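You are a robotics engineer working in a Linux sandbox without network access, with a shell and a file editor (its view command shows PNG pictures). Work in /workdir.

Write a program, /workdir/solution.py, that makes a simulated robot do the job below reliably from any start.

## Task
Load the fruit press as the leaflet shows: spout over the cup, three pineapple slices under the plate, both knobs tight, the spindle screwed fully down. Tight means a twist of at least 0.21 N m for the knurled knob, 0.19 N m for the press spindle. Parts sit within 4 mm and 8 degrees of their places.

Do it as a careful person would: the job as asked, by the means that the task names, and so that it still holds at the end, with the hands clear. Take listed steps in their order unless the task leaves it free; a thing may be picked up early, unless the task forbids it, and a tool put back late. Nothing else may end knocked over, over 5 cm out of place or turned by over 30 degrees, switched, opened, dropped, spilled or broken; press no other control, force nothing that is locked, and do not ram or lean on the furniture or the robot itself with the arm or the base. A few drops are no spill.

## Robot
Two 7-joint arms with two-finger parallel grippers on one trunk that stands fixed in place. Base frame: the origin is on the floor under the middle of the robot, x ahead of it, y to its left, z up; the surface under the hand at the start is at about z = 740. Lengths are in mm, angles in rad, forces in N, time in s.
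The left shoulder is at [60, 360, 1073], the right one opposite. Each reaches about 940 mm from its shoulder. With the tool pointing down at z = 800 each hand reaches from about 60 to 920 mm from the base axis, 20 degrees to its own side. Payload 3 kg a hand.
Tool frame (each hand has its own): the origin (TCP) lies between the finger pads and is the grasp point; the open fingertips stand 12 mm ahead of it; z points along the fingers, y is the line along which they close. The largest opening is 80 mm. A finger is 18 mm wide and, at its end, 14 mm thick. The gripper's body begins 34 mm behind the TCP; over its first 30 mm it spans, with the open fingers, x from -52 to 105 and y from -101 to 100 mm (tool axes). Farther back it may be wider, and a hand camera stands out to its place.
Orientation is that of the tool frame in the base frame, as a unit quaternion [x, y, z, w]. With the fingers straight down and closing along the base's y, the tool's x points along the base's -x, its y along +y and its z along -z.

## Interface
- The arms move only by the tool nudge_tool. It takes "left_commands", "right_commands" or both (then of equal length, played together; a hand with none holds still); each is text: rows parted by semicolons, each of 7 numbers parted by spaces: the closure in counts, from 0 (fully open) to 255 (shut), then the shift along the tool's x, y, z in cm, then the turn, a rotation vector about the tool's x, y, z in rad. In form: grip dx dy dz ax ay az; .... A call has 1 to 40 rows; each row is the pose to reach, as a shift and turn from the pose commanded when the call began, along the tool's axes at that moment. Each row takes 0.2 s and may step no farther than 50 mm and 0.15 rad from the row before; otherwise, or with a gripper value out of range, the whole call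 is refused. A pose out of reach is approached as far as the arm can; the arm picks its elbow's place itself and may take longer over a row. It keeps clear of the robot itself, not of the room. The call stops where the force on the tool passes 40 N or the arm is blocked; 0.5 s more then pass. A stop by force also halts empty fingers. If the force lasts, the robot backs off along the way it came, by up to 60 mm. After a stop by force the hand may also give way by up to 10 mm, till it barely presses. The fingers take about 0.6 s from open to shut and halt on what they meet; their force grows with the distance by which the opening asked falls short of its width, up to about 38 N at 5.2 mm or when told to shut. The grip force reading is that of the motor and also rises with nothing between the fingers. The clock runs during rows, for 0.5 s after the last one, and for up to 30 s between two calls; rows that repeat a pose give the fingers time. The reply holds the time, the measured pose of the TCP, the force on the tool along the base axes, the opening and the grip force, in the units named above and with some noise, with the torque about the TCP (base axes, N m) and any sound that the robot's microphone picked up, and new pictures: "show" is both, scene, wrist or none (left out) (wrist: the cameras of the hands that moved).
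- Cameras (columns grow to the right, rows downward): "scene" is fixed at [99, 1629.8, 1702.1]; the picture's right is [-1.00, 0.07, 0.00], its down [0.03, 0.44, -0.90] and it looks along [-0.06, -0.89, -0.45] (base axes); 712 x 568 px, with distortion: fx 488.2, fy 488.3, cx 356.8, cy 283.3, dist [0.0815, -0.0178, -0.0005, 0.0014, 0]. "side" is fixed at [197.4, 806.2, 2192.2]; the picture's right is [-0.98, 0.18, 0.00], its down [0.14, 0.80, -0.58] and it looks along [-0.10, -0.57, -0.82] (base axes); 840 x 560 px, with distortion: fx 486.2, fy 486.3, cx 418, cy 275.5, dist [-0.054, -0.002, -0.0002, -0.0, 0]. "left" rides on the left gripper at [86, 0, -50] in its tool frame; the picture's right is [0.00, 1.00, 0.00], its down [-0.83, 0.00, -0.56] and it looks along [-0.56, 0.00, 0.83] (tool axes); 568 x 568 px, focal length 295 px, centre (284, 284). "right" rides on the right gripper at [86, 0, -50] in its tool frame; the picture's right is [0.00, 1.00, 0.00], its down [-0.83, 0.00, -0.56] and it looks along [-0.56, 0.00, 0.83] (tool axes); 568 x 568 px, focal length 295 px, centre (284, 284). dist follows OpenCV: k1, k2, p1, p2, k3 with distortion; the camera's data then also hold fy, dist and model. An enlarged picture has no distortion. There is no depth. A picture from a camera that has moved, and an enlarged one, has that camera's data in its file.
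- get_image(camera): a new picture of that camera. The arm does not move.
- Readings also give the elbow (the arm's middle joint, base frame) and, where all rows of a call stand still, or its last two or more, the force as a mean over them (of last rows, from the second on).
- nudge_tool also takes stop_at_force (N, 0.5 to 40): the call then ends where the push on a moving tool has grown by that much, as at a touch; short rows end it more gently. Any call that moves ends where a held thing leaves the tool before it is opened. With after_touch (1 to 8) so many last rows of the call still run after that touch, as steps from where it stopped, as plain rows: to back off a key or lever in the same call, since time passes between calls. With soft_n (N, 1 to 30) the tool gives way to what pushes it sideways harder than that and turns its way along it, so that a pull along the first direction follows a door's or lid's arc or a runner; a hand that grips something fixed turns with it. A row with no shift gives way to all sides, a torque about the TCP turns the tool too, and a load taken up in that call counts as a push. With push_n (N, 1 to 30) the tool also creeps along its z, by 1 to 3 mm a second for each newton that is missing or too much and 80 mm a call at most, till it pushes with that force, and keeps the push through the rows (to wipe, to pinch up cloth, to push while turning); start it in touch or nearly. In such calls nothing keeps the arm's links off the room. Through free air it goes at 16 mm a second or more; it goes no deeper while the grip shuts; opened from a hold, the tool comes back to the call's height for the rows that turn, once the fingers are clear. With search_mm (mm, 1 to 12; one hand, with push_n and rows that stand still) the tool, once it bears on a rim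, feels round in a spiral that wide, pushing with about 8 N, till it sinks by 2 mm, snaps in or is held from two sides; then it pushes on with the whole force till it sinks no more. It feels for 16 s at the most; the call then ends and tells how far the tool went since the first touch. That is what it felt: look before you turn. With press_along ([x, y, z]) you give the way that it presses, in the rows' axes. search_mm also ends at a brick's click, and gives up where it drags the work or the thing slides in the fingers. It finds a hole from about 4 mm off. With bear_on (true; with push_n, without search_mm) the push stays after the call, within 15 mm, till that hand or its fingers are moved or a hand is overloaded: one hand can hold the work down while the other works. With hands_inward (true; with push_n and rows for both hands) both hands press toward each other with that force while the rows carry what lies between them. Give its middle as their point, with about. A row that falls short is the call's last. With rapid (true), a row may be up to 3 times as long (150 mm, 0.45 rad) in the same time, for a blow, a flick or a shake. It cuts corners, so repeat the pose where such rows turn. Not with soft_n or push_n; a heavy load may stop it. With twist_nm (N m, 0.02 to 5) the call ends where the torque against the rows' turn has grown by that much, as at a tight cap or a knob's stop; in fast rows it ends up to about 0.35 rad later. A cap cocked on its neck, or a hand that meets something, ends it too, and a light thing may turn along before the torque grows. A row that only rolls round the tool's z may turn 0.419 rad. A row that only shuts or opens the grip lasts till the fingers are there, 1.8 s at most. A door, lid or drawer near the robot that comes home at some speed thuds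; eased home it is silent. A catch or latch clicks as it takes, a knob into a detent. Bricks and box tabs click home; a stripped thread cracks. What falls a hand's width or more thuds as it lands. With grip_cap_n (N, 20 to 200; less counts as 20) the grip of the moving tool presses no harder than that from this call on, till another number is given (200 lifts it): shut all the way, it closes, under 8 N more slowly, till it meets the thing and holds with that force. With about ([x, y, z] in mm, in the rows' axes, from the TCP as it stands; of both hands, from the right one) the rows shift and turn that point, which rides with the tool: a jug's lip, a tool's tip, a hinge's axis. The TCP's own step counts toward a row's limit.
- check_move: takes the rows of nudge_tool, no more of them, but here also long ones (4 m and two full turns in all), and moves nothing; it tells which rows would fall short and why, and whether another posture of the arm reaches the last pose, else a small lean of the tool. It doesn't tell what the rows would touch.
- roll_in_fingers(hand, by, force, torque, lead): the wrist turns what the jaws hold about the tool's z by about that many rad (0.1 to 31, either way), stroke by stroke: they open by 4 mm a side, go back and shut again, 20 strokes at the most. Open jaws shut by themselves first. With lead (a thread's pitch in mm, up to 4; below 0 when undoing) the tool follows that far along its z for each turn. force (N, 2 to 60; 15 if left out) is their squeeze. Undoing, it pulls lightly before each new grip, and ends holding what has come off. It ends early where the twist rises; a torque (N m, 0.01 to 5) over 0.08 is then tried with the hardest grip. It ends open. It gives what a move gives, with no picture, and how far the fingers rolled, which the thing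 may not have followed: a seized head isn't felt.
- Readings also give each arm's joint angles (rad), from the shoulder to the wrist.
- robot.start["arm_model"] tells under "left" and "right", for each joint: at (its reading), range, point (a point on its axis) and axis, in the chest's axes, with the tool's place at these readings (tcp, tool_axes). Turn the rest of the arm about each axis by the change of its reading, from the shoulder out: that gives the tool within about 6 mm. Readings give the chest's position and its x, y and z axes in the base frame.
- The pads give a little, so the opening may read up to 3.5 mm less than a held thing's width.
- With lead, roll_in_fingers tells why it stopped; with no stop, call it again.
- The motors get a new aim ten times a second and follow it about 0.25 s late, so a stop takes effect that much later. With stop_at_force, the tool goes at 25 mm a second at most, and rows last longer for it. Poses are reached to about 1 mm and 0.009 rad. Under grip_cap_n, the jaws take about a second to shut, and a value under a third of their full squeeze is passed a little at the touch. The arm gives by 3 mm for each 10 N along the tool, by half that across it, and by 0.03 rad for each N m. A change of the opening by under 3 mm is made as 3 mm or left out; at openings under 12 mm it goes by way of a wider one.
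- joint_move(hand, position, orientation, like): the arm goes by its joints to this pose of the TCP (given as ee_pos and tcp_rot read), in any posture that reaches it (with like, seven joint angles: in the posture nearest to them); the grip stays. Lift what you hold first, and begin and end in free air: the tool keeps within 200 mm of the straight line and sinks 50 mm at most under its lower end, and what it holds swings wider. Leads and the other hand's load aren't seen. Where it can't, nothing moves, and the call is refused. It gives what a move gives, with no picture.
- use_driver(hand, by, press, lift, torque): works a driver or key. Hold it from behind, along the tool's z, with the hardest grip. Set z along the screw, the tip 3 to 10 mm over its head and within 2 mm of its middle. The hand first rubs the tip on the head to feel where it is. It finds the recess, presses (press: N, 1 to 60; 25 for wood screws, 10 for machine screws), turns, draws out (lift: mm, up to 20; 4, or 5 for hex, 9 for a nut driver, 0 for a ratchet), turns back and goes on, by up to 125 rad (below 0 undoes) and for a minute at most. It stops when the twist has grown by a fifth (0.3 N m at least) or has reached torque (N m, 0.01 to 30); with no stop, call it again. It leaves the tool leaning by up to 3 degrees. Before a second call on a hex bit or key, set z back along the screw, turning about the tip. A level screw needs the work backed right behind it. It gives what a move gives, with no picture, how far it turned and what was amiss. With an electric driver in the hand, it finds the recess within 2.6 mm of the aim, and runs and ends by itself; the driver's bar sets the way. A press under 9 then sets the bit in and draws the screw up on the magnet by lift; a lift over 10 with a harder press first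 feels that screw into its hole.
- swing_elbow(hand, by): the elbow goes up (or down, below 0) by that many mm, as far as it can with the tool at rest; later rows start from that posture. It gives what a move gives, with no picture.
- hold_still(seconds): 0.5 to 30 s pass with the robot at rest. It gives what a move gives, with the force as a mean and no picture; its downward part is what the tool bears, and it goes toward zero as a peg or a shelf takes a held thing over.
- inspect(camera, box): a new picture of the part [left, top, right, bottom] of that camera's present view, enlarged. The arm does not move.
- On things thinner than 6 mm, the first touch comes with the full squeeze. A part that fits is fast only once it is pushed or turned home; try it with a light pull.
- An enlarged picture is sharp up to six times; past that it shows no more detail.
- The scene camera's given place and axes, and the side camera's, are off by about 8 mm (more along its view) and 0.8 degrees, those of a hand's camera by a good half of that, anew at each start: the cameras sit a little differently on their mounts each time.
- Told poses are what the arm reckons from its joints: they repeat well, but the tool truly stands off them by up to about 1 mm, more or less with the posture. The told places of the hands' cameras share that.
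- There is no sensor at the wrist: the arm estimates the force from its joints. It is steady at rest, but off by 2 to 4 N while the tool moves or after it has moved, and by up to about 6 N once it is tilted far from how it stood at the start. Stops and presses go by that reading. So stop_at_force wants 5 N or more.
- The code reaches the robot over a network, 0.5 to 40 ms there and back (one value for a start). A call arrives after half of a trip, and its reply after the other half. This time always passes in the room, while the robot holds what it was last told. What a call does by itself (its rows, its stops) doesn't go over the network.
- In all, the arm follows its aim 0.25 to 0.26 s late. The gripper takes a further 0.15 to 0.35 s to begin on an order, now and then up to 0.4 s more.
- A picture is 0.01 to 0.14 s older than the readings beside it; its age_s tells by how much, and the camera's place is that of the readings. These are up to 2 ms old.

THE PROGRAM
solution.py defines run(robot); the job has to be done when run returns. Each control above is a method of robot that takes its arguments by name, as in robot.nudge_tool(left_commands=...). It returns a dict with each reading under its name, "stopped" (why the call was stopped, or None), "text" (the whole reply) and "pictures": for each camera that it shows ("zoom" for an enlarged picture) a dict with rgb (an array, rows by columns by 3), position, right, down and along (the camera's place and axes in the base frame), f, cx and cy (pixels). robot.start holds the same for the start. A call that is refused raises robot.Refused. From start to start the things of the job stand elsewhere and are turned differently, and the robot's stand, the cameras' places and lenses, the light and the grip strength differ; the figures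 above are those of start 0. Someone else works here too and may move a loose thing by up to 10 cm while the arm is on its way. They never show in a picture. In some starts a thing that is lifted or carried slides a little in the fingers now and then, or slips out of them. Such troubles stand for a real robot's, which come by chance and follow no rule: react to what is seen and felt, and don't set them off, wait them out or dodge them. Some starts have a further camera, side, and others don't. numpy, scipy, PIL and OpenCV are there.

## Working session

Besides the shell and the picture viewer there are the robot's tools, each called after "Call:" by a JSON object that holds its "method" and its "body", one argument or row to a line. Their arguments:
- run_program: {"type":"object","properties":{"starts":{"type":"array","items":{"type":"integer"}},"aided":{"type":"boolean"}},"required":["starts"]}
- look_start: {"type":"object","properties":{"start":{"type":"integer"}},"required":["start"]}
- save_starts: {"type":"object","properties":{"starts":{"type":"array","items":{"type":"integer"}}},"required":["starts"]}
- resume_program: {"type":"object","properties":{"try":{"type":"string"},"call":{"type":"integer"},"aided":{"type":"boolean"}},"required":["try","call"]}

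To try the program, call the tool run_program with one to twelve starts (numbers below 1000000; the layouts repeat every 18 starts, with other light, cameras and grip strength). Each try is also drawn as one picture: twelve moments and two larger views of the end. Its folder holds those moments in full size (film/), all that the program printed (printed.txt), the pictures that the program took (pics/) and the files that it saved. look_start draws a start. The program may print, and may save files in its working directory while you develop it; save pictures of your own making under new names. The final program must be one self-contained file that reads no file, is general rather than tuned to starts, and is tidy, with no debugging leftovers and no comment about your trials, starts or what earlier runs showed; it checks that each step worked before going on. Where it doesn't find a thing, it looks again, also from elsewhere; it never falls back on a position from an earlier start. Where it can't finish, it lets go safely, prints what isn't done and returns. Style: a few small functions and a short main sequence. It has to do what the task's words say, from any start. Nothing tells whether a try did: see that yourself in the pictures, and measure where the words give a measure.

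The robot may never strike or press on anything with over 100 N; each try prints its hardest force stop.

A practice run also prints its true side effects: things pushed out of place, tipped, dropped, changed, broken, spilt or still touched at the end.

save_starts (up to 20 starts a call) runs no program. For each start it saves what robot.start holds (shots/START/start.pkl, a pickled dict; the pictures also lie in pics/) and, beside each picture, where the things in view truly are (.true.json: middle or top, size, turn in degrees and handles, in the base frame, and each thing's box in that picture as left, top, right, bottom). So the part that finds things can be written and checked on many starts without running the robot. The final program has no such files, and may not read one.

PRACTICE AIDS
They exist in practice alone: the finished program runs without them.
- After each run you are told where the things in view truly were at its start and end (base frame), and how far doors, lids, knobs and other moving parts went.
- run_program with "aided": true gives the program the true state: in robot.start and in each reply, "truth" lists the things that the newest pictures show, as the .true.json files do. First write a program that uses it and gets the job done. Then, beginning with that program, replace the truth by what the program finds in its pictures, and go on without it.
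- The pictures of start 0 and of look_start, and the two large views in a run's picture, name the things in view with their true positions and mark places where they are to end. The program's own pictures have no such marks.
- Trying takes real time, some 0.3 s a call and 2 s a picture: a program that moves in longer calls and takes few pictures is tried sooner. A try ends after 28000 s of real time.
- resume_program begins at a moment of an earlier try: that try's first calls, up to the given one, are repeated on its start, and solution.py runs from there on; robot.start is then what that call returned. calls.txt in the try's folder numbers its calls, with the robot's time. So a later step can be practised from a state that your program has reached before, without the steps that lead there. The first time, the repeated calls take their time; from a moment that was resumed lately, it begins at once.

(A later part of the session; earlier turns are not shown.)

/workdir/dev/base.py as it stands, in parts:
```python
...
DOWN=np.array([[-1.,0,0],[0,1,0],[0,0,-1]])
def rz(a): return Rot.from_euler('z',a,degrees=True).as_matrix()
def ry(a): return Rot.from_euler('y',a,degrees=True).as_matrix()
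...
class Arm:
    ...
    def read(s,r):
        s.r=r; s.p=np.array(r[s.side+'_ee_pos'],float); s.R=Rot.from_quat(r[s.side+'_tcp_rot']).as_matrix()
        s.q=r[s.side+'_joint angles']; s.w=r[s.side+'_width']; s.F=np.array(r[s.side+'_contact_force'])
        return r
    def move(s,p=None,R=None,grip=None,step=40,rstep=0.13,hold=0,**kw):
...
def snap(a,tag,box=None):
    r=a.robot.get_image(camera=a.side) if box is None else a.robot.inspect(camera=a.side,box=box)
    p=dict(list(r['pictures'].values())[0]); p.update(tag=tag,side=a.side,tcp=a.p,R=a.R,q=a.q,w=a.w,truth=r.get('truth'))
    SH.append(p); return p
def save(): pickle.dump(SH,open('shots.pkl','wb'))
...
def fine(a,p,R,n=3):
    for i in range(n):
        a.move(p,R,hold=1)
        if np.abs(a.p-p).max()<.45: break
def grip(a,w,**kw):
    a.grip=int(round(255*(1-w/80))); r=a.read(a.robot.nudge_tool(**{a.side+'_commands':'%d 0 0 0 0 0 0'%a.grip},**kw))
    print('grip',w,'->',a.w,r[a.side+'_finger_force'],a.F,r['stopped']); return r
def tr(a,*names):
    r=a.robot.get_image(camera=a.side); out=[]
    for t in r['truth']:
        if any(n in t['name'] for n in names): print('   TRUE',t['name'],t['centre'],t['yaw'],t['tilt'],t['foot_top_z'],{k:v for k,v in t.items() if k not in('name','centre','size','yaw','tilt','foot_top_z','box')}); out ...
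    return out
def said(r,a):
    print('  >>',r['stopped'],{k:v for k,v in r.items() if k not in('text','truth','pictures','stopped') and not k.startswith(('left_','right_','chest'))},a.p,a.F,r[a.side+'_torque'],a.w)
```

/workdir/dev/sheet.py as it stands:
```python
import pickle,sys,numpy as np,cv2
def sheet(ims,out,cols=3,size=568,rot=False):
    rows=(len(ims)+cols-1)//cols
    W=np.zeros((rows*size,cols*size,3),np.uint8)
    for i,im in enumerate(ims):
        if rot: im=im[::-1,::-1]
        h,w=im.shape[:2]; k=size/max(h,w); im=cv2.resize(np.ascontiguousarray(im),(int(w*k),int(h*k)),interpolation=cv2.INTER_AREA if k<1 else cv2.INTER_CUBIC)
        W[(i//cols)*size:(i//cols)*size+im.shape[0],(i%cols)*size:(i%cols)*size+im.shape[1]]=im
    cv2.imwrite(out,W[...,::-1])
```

View /workdir/runs/008_start0/film.png

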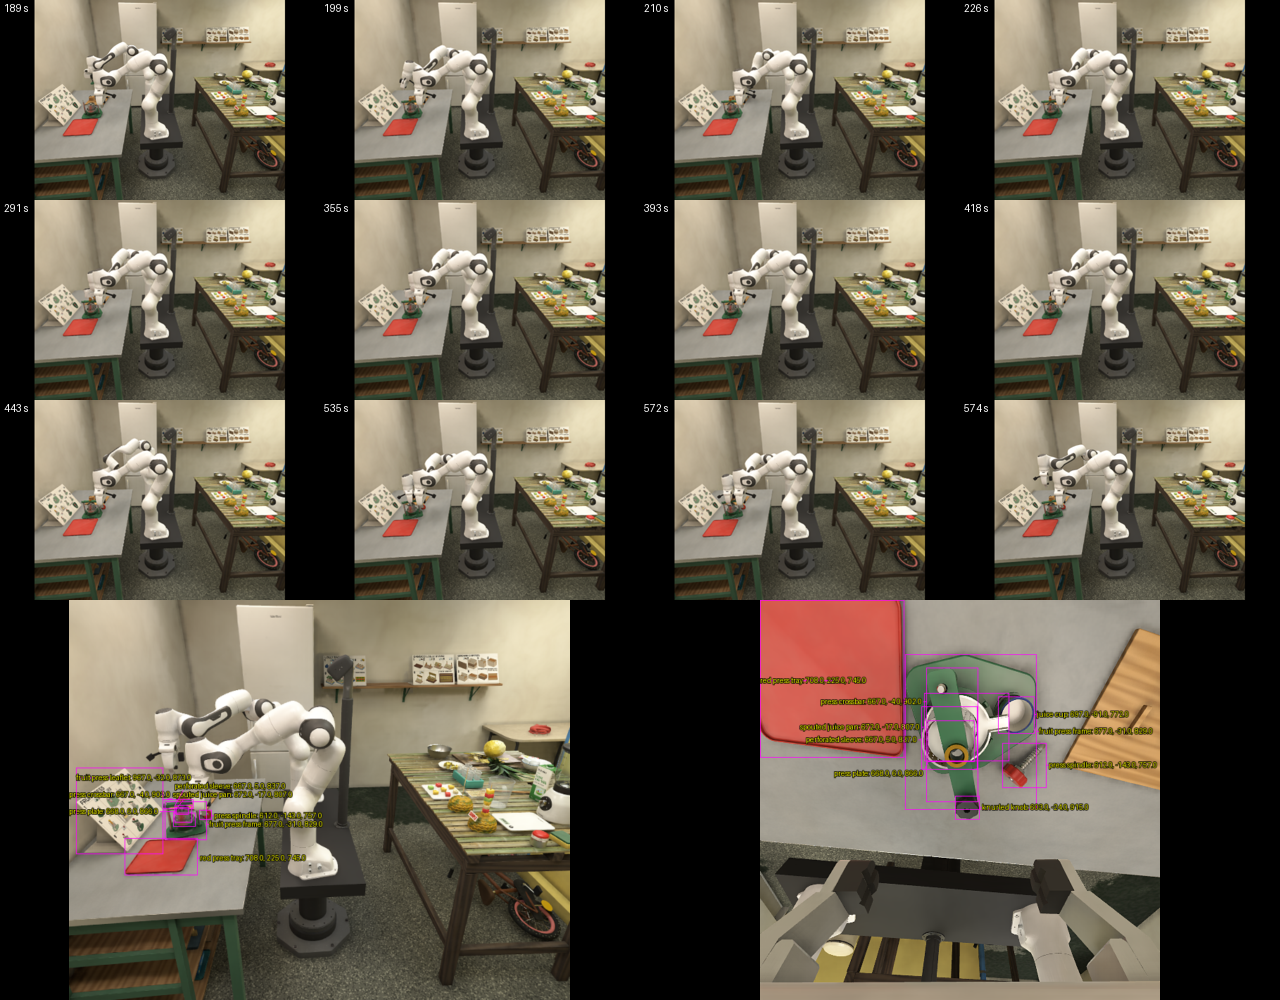

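```bash
cd /workdir && python3 -c "
import pickle,sys
sys.path.insert(0,'dev')
from sheet import sheet
S=pickle.load(open('runs/003_start0/shots.pkl','rb'))
print([(s['side'],s['tag']) for s in S])
sheet([s['rgb'] for s in S if s['tag'] in ('spindle','bar','knob','knob2','knob1')][:6],'pics/t.png',3,500,rot=True)
st=pickle.load(open('shots/0/start.pkl','rb'))
print(st['arm_model'])
print(st.keys())
"
```

```text
[('right', 'f0'), ('right', 'f1'), ('right', 'cal'), ('right', 'cal'), ('right', 'cal'), ('right', 'cal'), ('right', 'cal'), ('right', 'cal'), ('right', 'cal'), ('right', 'frame'), ('right', 'framez'), ('right', 'frame'), ('right', 'framez'), ('right', 'frame'), ('right', 'framez'), ('right', 'frame'), ('right', 'framez'), ('right', 'frame'), ('right', 'framez'), ('right', 'frame'), ('right', 'framez'), ('right', 'bar'), ('right', 'bar'), ('right', 'bar'), ('right', 'spindle'), ('right', 'spindle'), ('right', 'spindle'), ('right', 'knob'), ('right', 'knob'), ('right', 'knob'), ('right', 'knob2'), ('right', 'knob2'), ('right', 'knob2'), ('right', 'plate'), ('right', 'plate'), ('right', 'plate'), ('right', 'block'), ('right', 'block'), ('right', 'block'), ('left', 'cal'), ('left', 'cal'), ('left', 'cal'), ('left', 'cal'), ('left', 'cal'), ('left', 'cal'), ('left', 'cal'), ('left', 'cup'), ('left', 'cup'), ('left', 'cup'), ('left', 'sleeve'), ('left', 'sleeve'), ('left', 'sleeve'), ('left', 'pan'), ('left', 'pan'), ('left', 'pan'), ('left', 'slice'), ('left', 'slice'), ('left', 'slice'), ('left', 'hand'), ('left', 'hand'), ('left', 'hand'), ('left', 'hand')]
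{'left': {'at': [0.18588, -0.29287, 0.14294, 2.53753, 0.05358, 0.89221, 0.29042], 'range': [[-2.86234, 2.86234], [-1.72788, 1.72788], [-2.86234, 2.86234], [0.10472, 3.03687], [-2.86234, 2.86234], [-0.57596, 3.12414], [-3.64774, 2.07694]], 'point': [[60.0, 360.0, 0.0], [60.0, 360.0, 0.0], [-29.7, 376.9, 302.5], [45.0, 350.9, 326.1], [380.2, 246.4, 150.1], [380.2, 246.4, 150.1], [464.8, 221.1, 43.4]], 'axis': [[0.0, 0.0, -1.0], [0.1848, 0.9828, 0.0], [0.2837, -0.0533, -0.9574], [0.3169, 0.9476, 0.0411], [-0.7476, 0.2229, 0.6256], [0.2852, 0.9585, -0.0007], [-0.0023, 0.0014, 1.0]], 'slides': [False, False, False, False, False, False, False], 'tcp': [465.0, 221.0, -56.6], 'tool_axes': [[-1.0, -0.0012, -0.0022], [-0.0012, 1.0, -0.0014], [0.0023, -0.0014, -1.0]]}, 'right': {'at': [0.12252, 0.14573, 0.0829, 2.05966, -0.01484, 0.93689, 0.21345], 'range': [[-2.86234, 2.86234], [-1.72788, 1.72788], [-2.86234, 2.86234], [0.10472, 3.03687], [-2.86234, 2.86234], [-0.57596, 3.12414], [-3.64774, 2.07694]], 'point': [[60.0, -360.0, 0.0], [60.0, -360.0, 0.0], [105.5, -354.4, 312.7], [185.4, -337.7, 300.7], [535.8, -263.0, 139.7], [535.8, -263.0, 139.7], [621.8, -244.4, 32.7]], 'axis': [[0.0, 0.0, 1.0], [-0.1221, 0.9925, 0.0], [0.1441, 0.0177, 0.9894], [-0.203, 0.9791, 0.012], [0.7874, 0.1706, -0.5924], [-0.2117, 0.9773, 0.0], [-0.0001, 0.0, -1.0]], 'slides': [False, False, False, False, False, False, False], 'tcp': [621.8, -244.4, -67.3], 'tool_axes': [[-1.0, 0.0001, 0.0001], [0.0001, 1.0, 0.0], [-0.0001, 0.0, -1.0]]}}
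dict_keys(['stopped', 'text', 'time', 'left_ee_pos', 'left_tcp_rot', 'left_contact_force', 'left_torque', 'left_width', 'left_finger_force', 'left_joint angles', 'left_elbow', 'right_ee_pos', 'right_tcp_rot', 'right_contact_force', 'right_torque', 'right_width', 'right_finger_force', 'right_joint angles', 'right_elbow', 'chest position', 'chest axes', 'pictures', 'arm_model'])
```

View /workdir/pics/t.png

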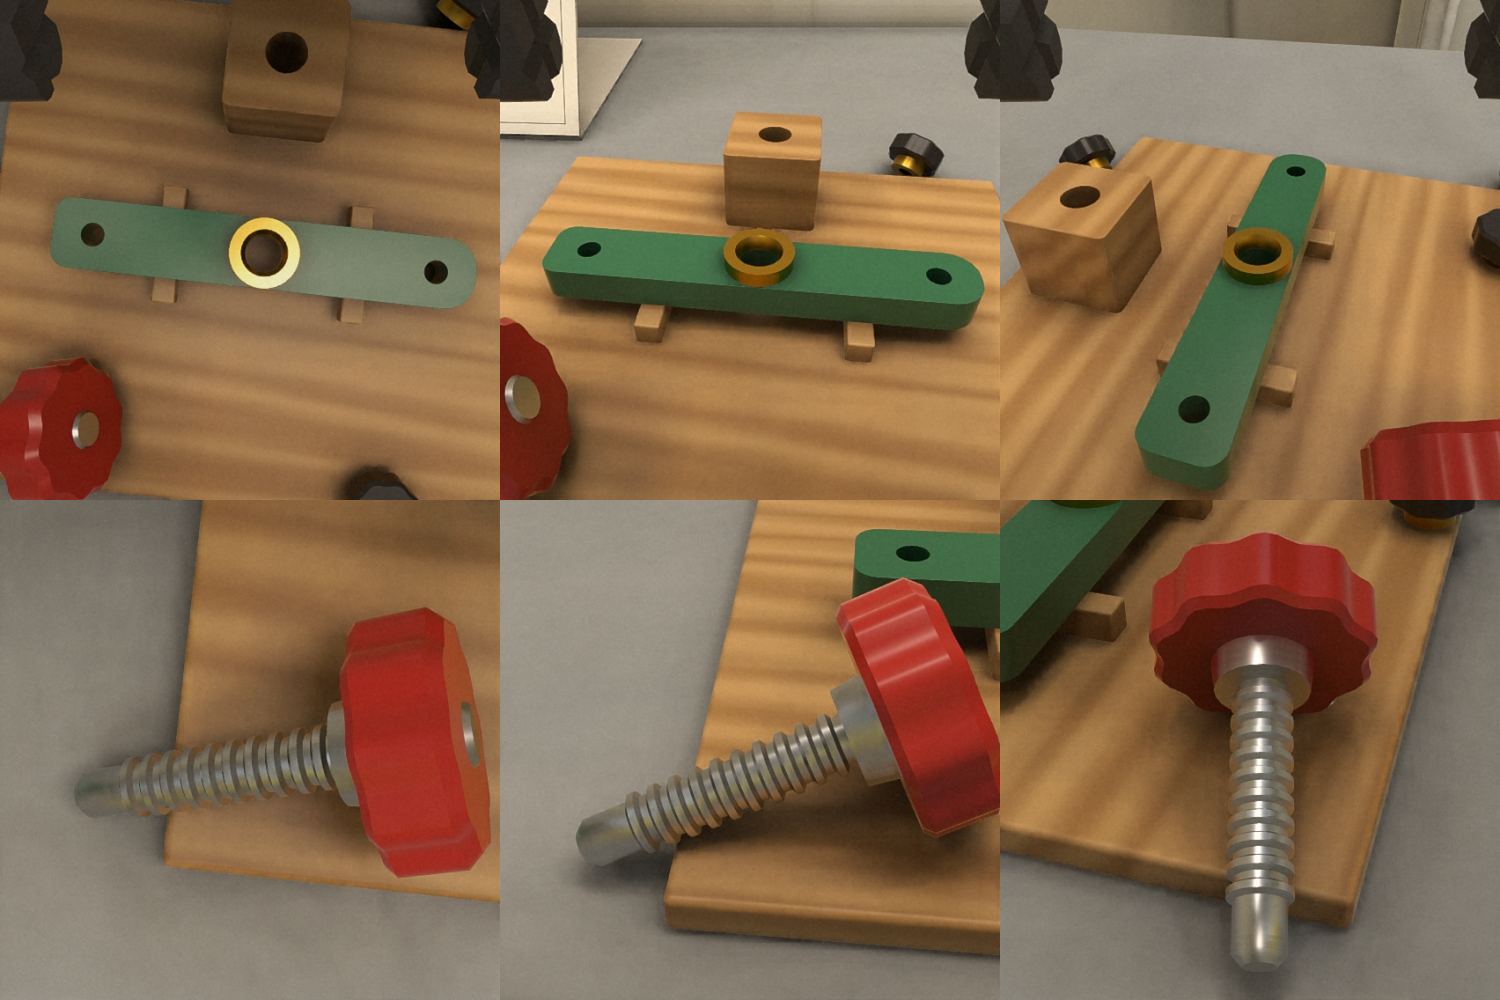

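```bash
cd /workdir && cat dev/base.py > solution.py && cat >> solution.py <<'EOF'
def axis(t):
    y,tl=np.radians([t['yaw'],t['tilt']]); return np.array([-np.cos(y)*np.sin(tl),-np.sin(y)*np.sin(tl),np.cos(tl)])
def run(robot):
    try: go(robot)
    finally: save()
def go(robot):
    A=Arm(robot,'right'); A.grip=0
    O=np.array([672.5,-6.2,740]); L=40
    grip(A,80)
    for i in range(4):
        t=tr(A,'spindle')[0]; ax=axis(t); h=np.array(t['centre'])+35.5*ax
        for L in (40,20,0):
            R=rz(t['yaw']-180)@ry(L)@DOWN
            d=A.R.T@(h-A.p); w=Rot.from_matrix(A.R.T@R).as_rotvec()
            c=robot.check_move(right_commands='0 %.2f %.2f %.2f %.4f %.4f %.4f'%(*(d/10),*w)); print(L,c['text'][:300])
            if 'every row is in reach' in c['text']: break
        print('z',R[:,2],'ax',ax)
        A.move(h-100*R[:,2],R); snap(A,'pre'); A.move(h-50*R[:,2],R); snap(A,'pre'); t2=tr(A,'spindle')[0]
        if np.abs(np.array(t2['centre'])-t['centre']).max()<2: break
        A.move(A.p+120*Z)
    r=A.move(h,R,stop_at_force=8,step=5); snap(A,'at'); tr(A,'spindle')
    if r['stopped']: return
    grip(A,0); g=A.p.copy(); snap(A,'shut'); tr(A,'spindle')
    if A.w<45: return
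    A.move([*h[:2],1050],R); snap(A,'held'); t2=tr(A,'spindle')[0]
    ax=axis(t2); tip=A.R.T@(np.array(t2['centre'])-45*ax-A.p); axt=A.R.T@ax; print(tip,axt)
    lean=np.degrees(np.arctan2(-axt[0],-axt[2]))
    R=rz(50)@ry(-lean)@DOWN; print(lean,R@axt)
    p=O+172*Z-R@tip
    A.move([600,-150,1080],R); A.move(p+40*Z,R); fine(A,p+8*Z,R); snap(A,'over'); snap(A,'overz',[184,184,384,384]); tr(A,'spindle')
    r=A.move(p-30*Z,R,stop_at_force=6,step=3); said(r,A); print('dz',A.p[2]-p[2]); tr(A,'spindle'); snap(A,'in')
    if A.p[2]-p[2]>-6: return
    grip(A,75); tr(A,'spindle'); A.move(A.p-60*R[:,2]+20*Z); snap(A,'left'); t=tr(A,'spindle')[0]
    if t['tilt']>20: return
    top=t['foot_top_z'][1]
    A.move([*O[:2],top+60],DOWN)
    fine(A,np.array([*O[:2],top+30]),DOWN); snap(A,'top'); A.move([*O[:2],top-8],DOWN,stop_at_force=8,step=5)
    for i in range(7):
        r=A.read(robot.roll_in_fingers(hand='right',by=12,lead=4,torque=0.3)); said(r,A); tr(A,'spindle','plate','slice')
        if r['stopped']: break
    for t in (0.3,0.45):
        r=A.read(robot.roll_in_fingers(hand='right',by=3,lead=4,torque=t)); said(r,A); tr(A,'spindle','plate')
    A.move([*O[:2],1080]); snap(A,'end')
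EOF
```

```text
(no output)
```

Call:
{"method": "resume_program", "body": {
  "try": "008_start0",
  "call": 211,
  "aided": true
}}

```text
start 0: the program ran to its end; ended at 453 s after 33 calls; force stops 0; side effects: none; picture: runs/009_start0/film.png
truly, at the start (base frame, mm): fruit press frame middle [673.0, -36.0, 829.0], turned 1.0 degrees; juice cup middle [725.0, 305.0, 764.0], turned -90.0 degrees; spouted juice pan middle [747.0, 157.0, 755.0], turned -90.0 degrees; perforated sleeve middle [785.0, 265.0, 779.0], turned -90.0 degrees; pineapple slice middle [638.0, 301.0, 752.0], turned -90.0 degrees; pineapple slice middle [502.0, 183.0, 748.0], turned -27.0 degrees; pineapple slice middle [629.0, 161.0, 752.0], turned -163.0 degrees; press plate middle [555.0, -463.0, 757.0], turned 93.0 degrees; press crossbar middle [703.0, -350.0, 770.0], turned -97.0 degrees; knurled knob middle [815.0, -441.0, 754.0], turned -20.0 degrees; knurled knob middle [597.0, -399.0, 759.0], turned 88.0 degrees; press spindle middle [631.0, -241.0, 765.0], turned 100.0 degrees; press parts board middle [703.0, -350.0, 765.0], turned -97.0 degrees; red press tray middle [710.0, 215.0, 745.0], turned -90.0 degrees; fruit press leaflet middle [967.0, -32.0, 873.0], turned -93.0 degrees
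truly, at the end (base frame, mm): fruit press frame middle [673.0, -36.0, 829.0], turned 1.0 degrees; juice cup middle [674.0, -97.0, 772.0], turned -144.0 degrees; spouted juice pan middle [672.0, -20.0, 807.0], turned 1.0 degrees; perforated sleeve middle [671.0, -7.0, 835.0], turned -110.0 degrees; pineapple slice middle [671.0, -10.0, 846.0], turned -115.0 degrees; pineapple slice middle [672.0, -6.0, 812.0], turned -47.0 degrees; pineapple slice middle [669.0, -10.0, 829.0], turned 180.0 degrees; press plate middle [671.0, -6.0, 866.0], turned 113.0 degrees; press crossbar middle [671.0, -6.0, 902.0], turned -179.0 degrees; knurled knob middle [815.0, -441.0, 754.0], turned -20.0 degrees; knurled knob middle [604.0, -8.0, 915.0], turned 72.0 degrees; press spindle middle [681.0, -13.0, 937.0], turned -140.0 degrees; fruit press leaflet middle [967.0, -32.0, 873.0], turned -93.0 degrees; red press tray middle [711.0, 212.0, 745.0], turned -90.0 degrees; press parts board middle [704.0, -350.0, 765.0], turned -97.0 degrees
0, -241.0, 765.0] 118.0 69 [720.0, 810.0] {}
grip 0 -> 54.2 37.5 [-3.2  0.9 -1.9] None
   TRUE press spindle [639.0, -234.0, 763.0] 98.0 66 [720.0, 806.0] {}
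right to [ 645.6 -270.7 1050. ] at [ 645.1 -272.3 1049.3] F [-1.6 -1.1 -2.7] w 54.2 stop None q [-0.002, 0.37, -0.045, 1.651, 0.585, 1.555, 0.857]
   TRUE press spindle [638.0, -237.0, 1035.0] 98.0 66 [991.0, 1078.0] {}
[34.32340241 27.13688982 71.3462332 ] [-0.38672461 -0.34502916 -0.85521866]
24.33218985087485 [ 0.26430767 -0.22178047  0.93859197]
right to [ 600. -150. 1080.] at [ 600.9 -150.  1080.4] F [-3.2 -1.1 -3.1] w 54.2 stop None q [0.183, -0.063, 0.155, 2.236, 0.386, 0.628, -0.803]
right to [ 694.5  -22.2 1031.2] at [ 693.4  -21.4 1032.2] F [-3.5 -1.2 -1.8] w 54.2 stop None q [0.305, 0.386, 0.185, 1.787, 0.178, 0.586, -0.541]
right to [694.5 -22.2 999.2] at [694.5 -22.7 997.9] F [-2.6 -0.6 -4. ] w 54.2 stop None q [0.3, 0.431, 0.19, 1.806, 0.185, 0.531, -0.559]
right to [694.5 -22.2 999.2] at [ 695.   -22.2 1000.6] F [-3.1  0.3 -3.7] w 54.2 stop None q [0.307, 0.429, 0.185, 1.803, 0.175, 0.531, -0.55]
right to [694.5 -22.2 999.2] at [693.9 -21.9 998.3] F [-3.3  0.9 -3.4] w 54.2 stop None q [0.307, 0.431, 0.185, 1.808, 0.175, 0.525, -0.55]
   TRUE press spindle [684.0, -15.0, 961.0] -139.0 19 [909.0, 1014.0] {}
right to [694.5 -22.2 961.2] at [693.8 -20.8 981.4] F [-4.3  2.8 -3.8] w 54.2 stop stopped in row 9 (right hand): the force on the tool changed by as much as was asked; the commanded pose now lies on the row's line, as far along as the tool got q [0.302, 0.457, 0.192, 1.813, 0.187, 0.499, -0.555]
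  >> stopped in row 9 (right hand): the force on the tool changed by as much as was asked; the commanded pose now lies on the row's line, as far along as the tool got {'time': 450.3, "right joints allow a turn about the tool's z of": [2.967, -3.665], 'stopped in row 9 (right hand)': "the force on the tool changed by as much as was asked; the commanded pose now lies on the row's line, as far along as the tool got"} [693.8 -20.8 981.4] [-4.3  2.8 -3.8] [0.25, 0.06, -0.01] 54.2
dz -9.750831228805396
   TRUE press spindle [683.0, -14.0, 945.0] -139.0 20 [892.0, 998.0] {}
grip 75 -> 75.1 0.1 [-1.9  0.9 -3.3] None
   TRUE press spindle [681.0, -13.0, 937.0] -140.0 23 [883.0, 991.0] {}
right to [ 678.9  -40.7 1056.2] at [ 678.2  -40.7 1055.7] F [-2.6  0.1 -3.1] w 75.1 stop None q [0.276, 0.295, 0.195, 1.854, 0.192, 0.62, -0.552]
   TRUE press spindle [681.0, -13.0, 937.0] -140.0 23 [883.0, 991.0] {}
```

```bash
cd /workdir && head -20 runs/009_start0/printed.txt | cut -c1-330 && python3 -c "
import pickle,sys
sys.path.insert(0,'dev')
from sheet import sheet
S=pickle.load(open('runs/009_start0/shots.pkl','rb'))
print([(s['side'],s['tag']) for s in S])
sheet([s['rgb'] for s in S],'pics/t.png',3,480,rot=True)
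"
```

```text
grip 80 -> 79.7 0.1 [-2.8 -0.7 -2.8] None
   TRUE press spindle [629.0, -242.0, 765.0] 120.0 69 [720.0, 810.0] {}
40 every row is in reach
z [-0.3213938   0.5566704  -0.76604444] ax [ 0.46679021 -0.80850437  0.35836795]
right to [ 677.7 -326.4  854.3] at [ 677.8 -326.   854.4] F [-1.9 -0.4 -0.5] w 79.7 stop None q [-0.047, 0.733, -0.07, 1.571, 0.613, 1.349, 0.641]
right to [ 661.6 -298.5  816. ] at [ 662.1 -299.3  816.2] F [-3.4 -0.3 -1.5] w 79.7 stop None q [-0.016, 0.756, -0.051, 1.642, 0.637, 1.253, 0.628]
   TRUE press spindle [629.0, -242.0, 765.0] 120.0 69 [720.0, 810.0] {}
right to [ 645.6 -270.7  777.7] at [ 645.4 -270.3  777.5] F [-3.2  0.3 -0.9] w 79.7 stop None q [0.016, 0.787, -0.024, 1.702, 0.67, 1.152, 0.606]
   TRUE press spindle [630.0, -241.0, 765.0] 118.0 69 [720.0, 810.0] {}
grip 0 -> 54.2 37.5 [-3.2  0.9 -1.9] None
   TRUE press spindle [639.0, -234.0, 763.0] 98.0 66 [720.0, 806.0] {}
right to [ 645.6 -270.7 1050. ] at [ 645.1 -272.3 1049.3] F [-1.6 -1.1 -2.7] w 54.2 stop None q [-0.002, 0.37, -0.045, 1.651, 0.585, 1.555, 0.857]
   TRUE press spindle [638.0, -237.0, 1035.0] 98.0 66 [991.0, 1078.0] {}
[34.32340241 27.13688982 71.3462332 ] [-0.38672461 -0.34502916 -0.85521866]
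24.33218985087485 [ 0.26430767 -0.22178047  0.93859197]
right to [ 600. -150. 1080.] at [ 600.9 -150.  1080.4] F [-3.2 -1.1 -3.1] w 54.2 stop None q [0.183, -0.063, 0.155, 2.236, 0.386, 0.628, -0.803]
right to [ 694.5  -22.2 1031.2] at [ 693.4  -21.4 1032.2] F [-3.5 -1.2 -1.8] w 54.2 stop None q [0.305, 0.386, 0.185, 1.787, 0.178, 0.586, -0.541]
right to [694.5 -22.2 999.2] at [694.5 -22.7 997.9] F [-2.6 -0.6 -4. ] w 54.2 stop None q [0.3, 0.431, 0.19, 1.806, 0.185, 0.531, -0.559]
right to [694.5 -22.2 999.2] at [ 695.   -22.2 1000.6] F [-3.1  0.3 -3.7] w 54.2 stop None q [0.307, 0.429, 0.185, 1.803, 0.175, 0.531, -0.55]
right to [694.5 -22.2 999.2] at [693.9 -21.9 998.3] F [-3.3  0.9 -3.4] w 54.2 stop None q [0.307, 0.431, 0.185, 1.808, 0.175, 0.525, -0.55]
[('right', 'pre'), ('right', 'pre'), ('right', 'at'), ('right', 'shut'), ('right', 'held'), ('right', 'over'), ('right', 'overz'), ('right', 'in'), ('right', 'left')]
```

View /workdir/pics/t.png

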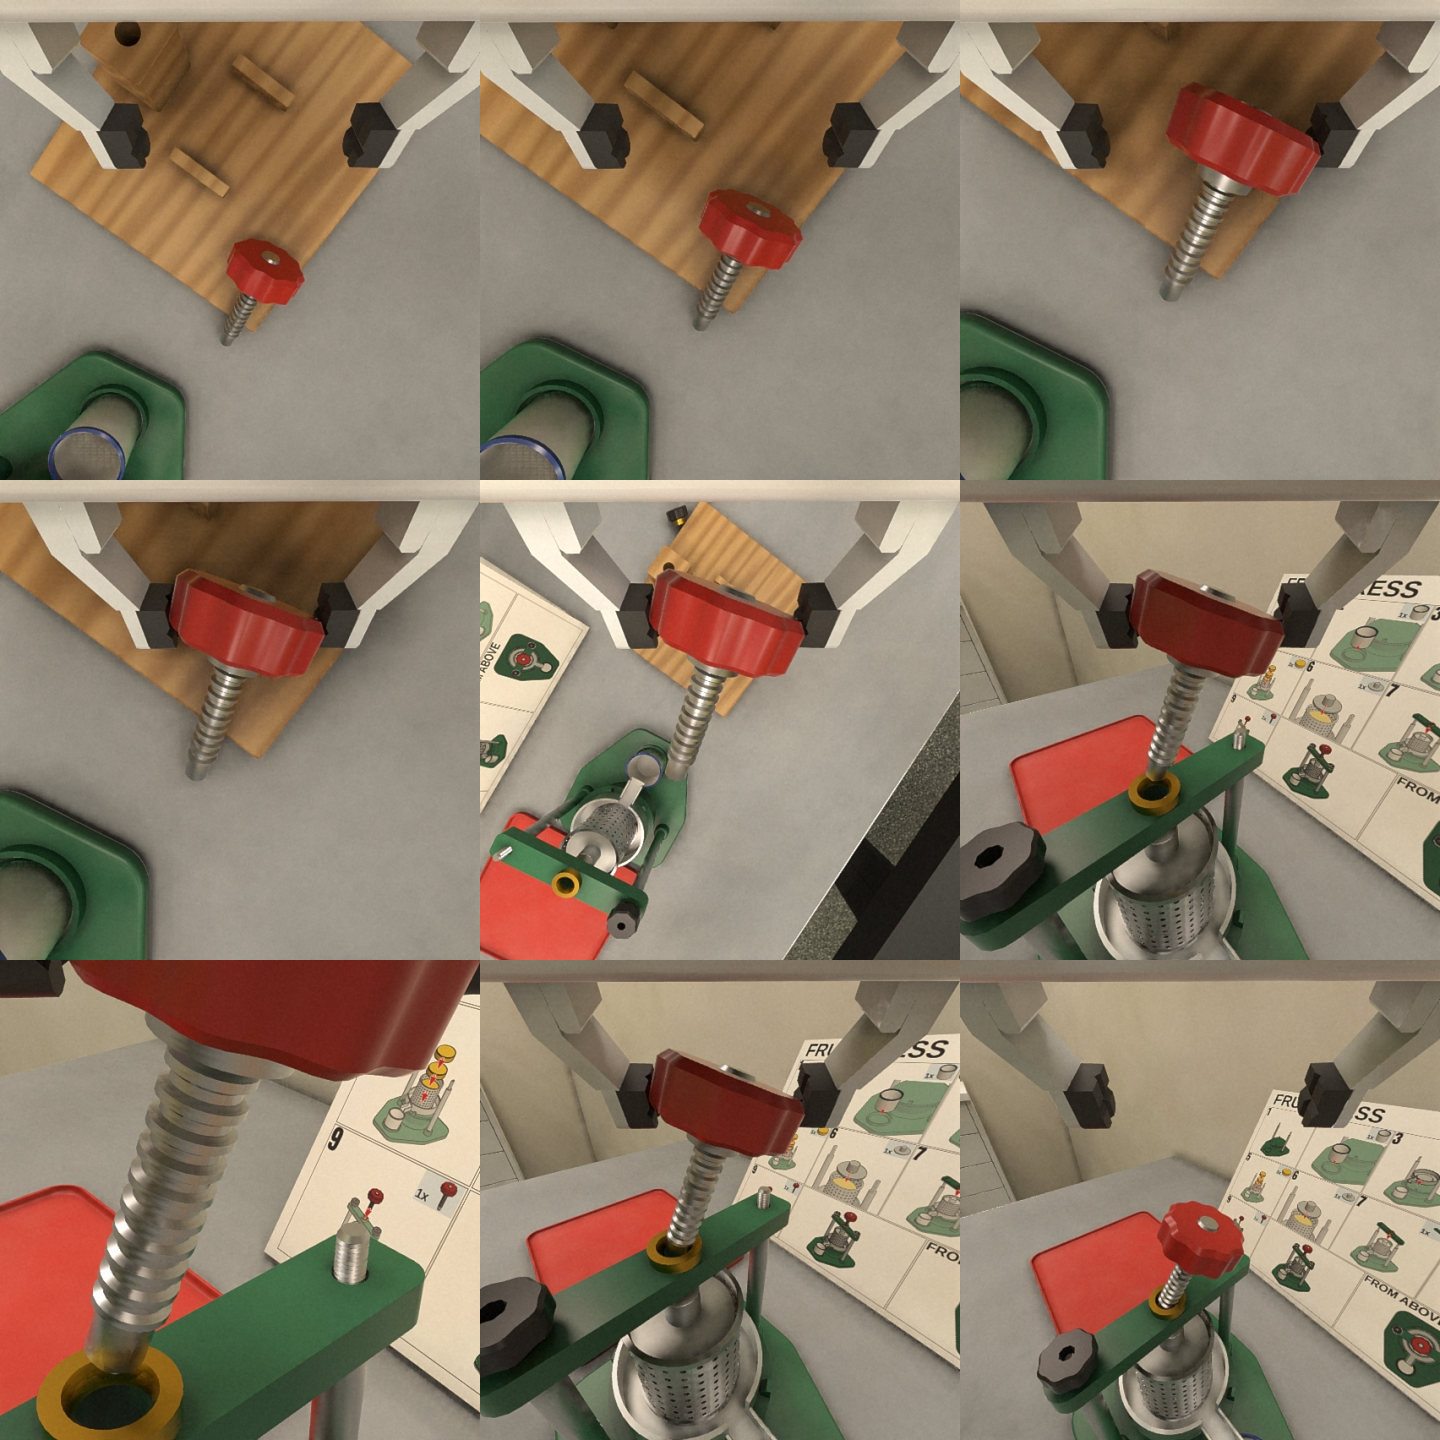

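```bash
cd /workdir && cat dev/base.py > solution.py && cat >> solution.py <<'EOF'
def axis(t):
    y,tl=np.radians([100,t['tilt']]); return np.array([-np.cos(y)*np.sin(tl),-np.sin(y)*np.sin(tl),np.cos(tl)])
def run(robot):
    try: go(robot)
    finally: save()
def go(robot):
    A=Arm(robot,'right'); A.grip=0
    O=np.array([671.5,-6.2,740]); L=30
    grip(A,80)
    t=tr(A,'spindle')[0]; ax=axis(t); h=np.array(t['centre'])+35.5*ax
    R=rz(-80)@ry(L)@DOWN
    A.move(h-100*R[:,2],R); snap(A,'pre'); A.move(h-50*R[:,2],R); snap(A,'pre'); t2=tr(A,'spindle')[0]
    r=A.move(h,R,stop_at_force=8,step=5); snap(A,'at'); tr(A,'spindle')
    if r['stopped']: return
    grip(A,0); g=A.p.copy(); snap(A,'shut'); tr(A,'spindle')
    if A.w<45: return
    A.move([*h[:2],1050],R); snap(A,'held'); t2=tr(A,'spindle')[0]
    ax=axis(t2); tip=A.R.T@(np.array(t2['centre'])-45*ax-A.p); axt=A.R.T@ax; print(tip,axt)
    lean=np.degrees(np.arctan2(-axt[0],-axt[2]))
    R=rz(50)@ry(-lean)@DOWN; print(lean,R@axt)
    p=O+172*Z-R@tip
    A.move([600,-150,1080],R); A.move(p+40*Z,R); fine(A,p+8*Z,R); snap(A,'over'); snap(A,'overz',[184,184,384,384]); tr(A,'spindle')
    r=A.move(p-40*Z,R,stop_at_force=6,step=3); said(r,A); print('dz',A.p[2]-p[2]); tr(A,'spindle'); snap(A,'in')
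    if A.p[2]-p[2]>-6: return
    grip(A,75); tr(A,'spindle'); A.move(A.p-60*R[:,2]+20*Z); snap(A,'left'); t=tr(A,'spindle')[0]
    top=t['centre'][2]+45; c=np.array(t['centre'][:2]); c=O[:2]+(c-O[:2])*1.8
    A.move([*c,top+60],DOWN); snap(A,'top')
    fine(A,np.array([*c,top+30]),DOWN); snap(A,'top'); r=A.move([*c,top-9],DOWN,stop_at_force=8,step=5); snap(A,'top')
    if r['stopped']: return
    tr(A,'spindle'); grip(A,0); tr(A,'spindle'); A.move([*O[:2],A.p[2]+1],DOWN,stop_at_force=10); tr(A,'spindle'); snap(A,'top')
    for i in range(7):
        r=A.read(robot.roll_in_fingers(hand='right',by=12,lead=4,torque=0.3)); said(r,A); tr(A,'spindle','plate','slice')
        if r['stopped']: break
    snap(A,'done')
    for t in (0.3,0.45,0.7):
        r=A.read(robot.roll_in_fingers(hand='right',by=3,lead=4,torque=t)); said(r,A); tr(A,'spindle','plate','frame')
    A.move([*O[:2],1080]); snap(A,'end')
EOF
```

```text
(no output)
```

Call:
{"method": "resume_program", "body": {
  "try": "008_start0",
  "call": 211,
  "aided": true
}}

```text
start 0: the program ran to its end; ended at 693 s after 63 calls; force stops 0; side effects: none; picture: runs/010_start0/film.png
truly, at the start (base frame, mm): fruit press frame middle [673.0, -36.0, 829.0], turned 1.0 degrees; juice cup middle [725.0, 305.0, 764.0], turned -90.0 degrees; spouted juice pan middle [747.0, 157.0, 755.0], turned -90.0 degrees; perforated sleeve middle [785.0, 265.0, 779.0], turned -90.0 degrees; pineapple slice middle [638.0, 301.0, 752.0], turned -90.0 degrees; pineapple slice middle [502.0, 183.0, 748.0], turned -27.0 degrees; pineapple slice middle [629.0, 161.0, 752.0], turned -163.0 degrees; press plate middle [555.0, -463.0, 757.0], turned 93.0 degrees; press crossbar middle [703.0, -350.0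, 770.0], turned -97.0 degrees; knurled knob middle [815.0, -441.0, 754.0], turned -20.0 degrees; knurled knob middle [597.0, -399.0, 759.0], turned 88.0 degrees; press spindle middle [631.0, -241.0, 765.0], turned 100.0 degrees; press parts board middle [703.0, -350.0, 765.0], turned -97.0 degrees; red press tray middle [710.0, 215.0, 745.0], turned -90.0 degrees; fruit press leaflet middle [967.0, -32.0, 873.0], turned -93.0 degrees
truly, at the end (base frame, mm): fruit press frame middle [673.0, -36.0, 829.0], turned 1.0 degrees; juice cup middle [673.0, -97.0, 772.0], turned -144.0 degrees; spouted juice pan middle [672.0, -20.0, 807.0], turned 1.0 degrees; perforated sleeve middle [671.0, -7.0, 835.0], turned -110.0 degrees; pineapple slice middle [671.0, -10.0, 846.0], turned -115.0 degrees; pineapple slice middle [671.0, -6.0, 812.0], turned -47.0 degrees; pineapple slice middle [669.0, -9.0, 829.0], turned 180.0 degrees; press plate middle [671.0, -6.0, 866.0], turned 112.0 degrees; press crossbar middle [671.0, -6.0, 902.0], turned -179.0 degrees; knurled knob middle [604.0, -8.0, 915.0], turned 72.0 degrees; press spindle middle [671.0, -6.0, 924.0], turned -123.0 degrees; fruit press leaflet middle [967.0, -32.0, 873.0], turned -93.0 degrees; red press tray middle [711.0, 212.0, 745.0], turned -90.0 degrees
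, 812.0] -47.0 0 [804.0, 821.0] {}
   TRUE pineapple slice [669.0, -9.0, 829.0] 180.0 0 [821.0, 838.0] {}
   TRUE press plate [671.0, -6.0, 866.0] 113.0 0 [855.0, 878.0] {}
   TRUE press spindle [671.0, -6.0, 928.0] -56.0 0 [883.0, 973.0] {}
  >> None {'time': 621.5, 'fingers rolled': 12.008, 'strokes': 6} [671.5  -6.8 961.3] [-2.4 -0.2 -0.8] [-0.1, -0.24, -0.02] 68.4
   TRUE pineapple slice [671.0, -10.0, 846.0] -115.0 0 [838.0, 855.0] {}
   TRUE pineapple slice [671.0, -6.0, 812.0] -47.0 0 [804.0, 821.0] {}
   TRUE pineapple slice [669.0, -9.0, 829.0] 180.0 0 [821.0, 838.0] {}
   TRUE press plate [671.0, -6.0, 866.0] 113.0 0 [855.0, 878.0] {}
   TRUE press spindle [671.0, -6.0, 925.0] -22.0 0 [880.0, 970.0] {}
  >> the twist at the wrist rose to the torque asked for {'time': 637.0, 'fingers rolled': 1.466, 'strokes': 3} [671.1  -6.6 960.8] [-3.2 -0.8 -1.7] [0.08, -0.25, 0.03] 68.2
   TRUE pineapple slice [671.0, -10.0, 846.0] -115.0 0 [838.0, 855.0] {}
   TRUE pineapple slice [671.0, -6.0, 812.0] -47.0 0 [804.0, 821.0] {}
   TRUE pineapple slice [669.0, -9.0, 829.0] 180.0 0 [821.0, 838.0] {}
   TRUE press plate [671.0, -6.0, 866.0] 113.0 0 [855.0, 878.0] {}
   TRUE press spindle [671.0, -6.0, 924.0] -123.0 0 [879.0, 969.0] {}
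  >> the twist at the wrist rose to the torque asked for {'time': 650.0, 'fingers rolled': 0.017, 'strokes': 2} [671.   -6.4 960.8] [-2.6 -0.1 -2.4] [0.02, -0.16, -0.15] 67.7
   TRUE fruit press frame [673.0, -36.0, 829.0] 1.0 0 [740.0, 918.0] {}
   TRUE press plate [671.0, -6.0, 866.0] 113.0 0 [855.0, 878.0] {}
   TRUE press spindle [671.0, -6.0, 924.0] -120.0 0 [879.0, 969.0] {}
  >> the twist at the wrist rose to the torque asked for {'time': 663.5, 'fingers rolled': 0.017, 'strokes': 2} [670.7  -6.1 960.8] [-1.3  0.3 -1.3] [-0.16, -0.17, -0.08] 68.2
   TRUE fruit press frame [673.0, -36.0, 829.0] 1.0 0 [740.0, 918.0] {}
   TRUE press plate [671.0, -6.0, 866.0] 113.0 0 [855.0, 878.0] {}
   TRUE press spindle [671.0, -6.0, 924.0] -123.0 0 [879.0, 969.0] {}
  >> None {'time': 691.5, 'fingers rolled': 2.985, 'strokes': 3} [671.9  -7.2 961.3] [-3.3 -1.2 -0.9] [0.04, -0.49, -0.14] 67.2
   TRUE fruit press frame [673.0, -36.0, 829.0] 1.0 0 [740.0, 918.0] {}
   TRUE press plate [671.0, -6.0, 866.0] 112.0 0 [855.0, 878.0] {}
   TRUE press spindle [671.0, -6.0, 924.0] -123.0 0 [879.0, 969.0] {}
right to [ 671.5   -6.2 1080. ] at [ 671.3   -6.4 1080.4] F [-2.5  0.4 -2.3] w 0.0 stop None q [0.614, 0.511, -0.131, 1.328, 0.093, 1.306, 1.824]
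```

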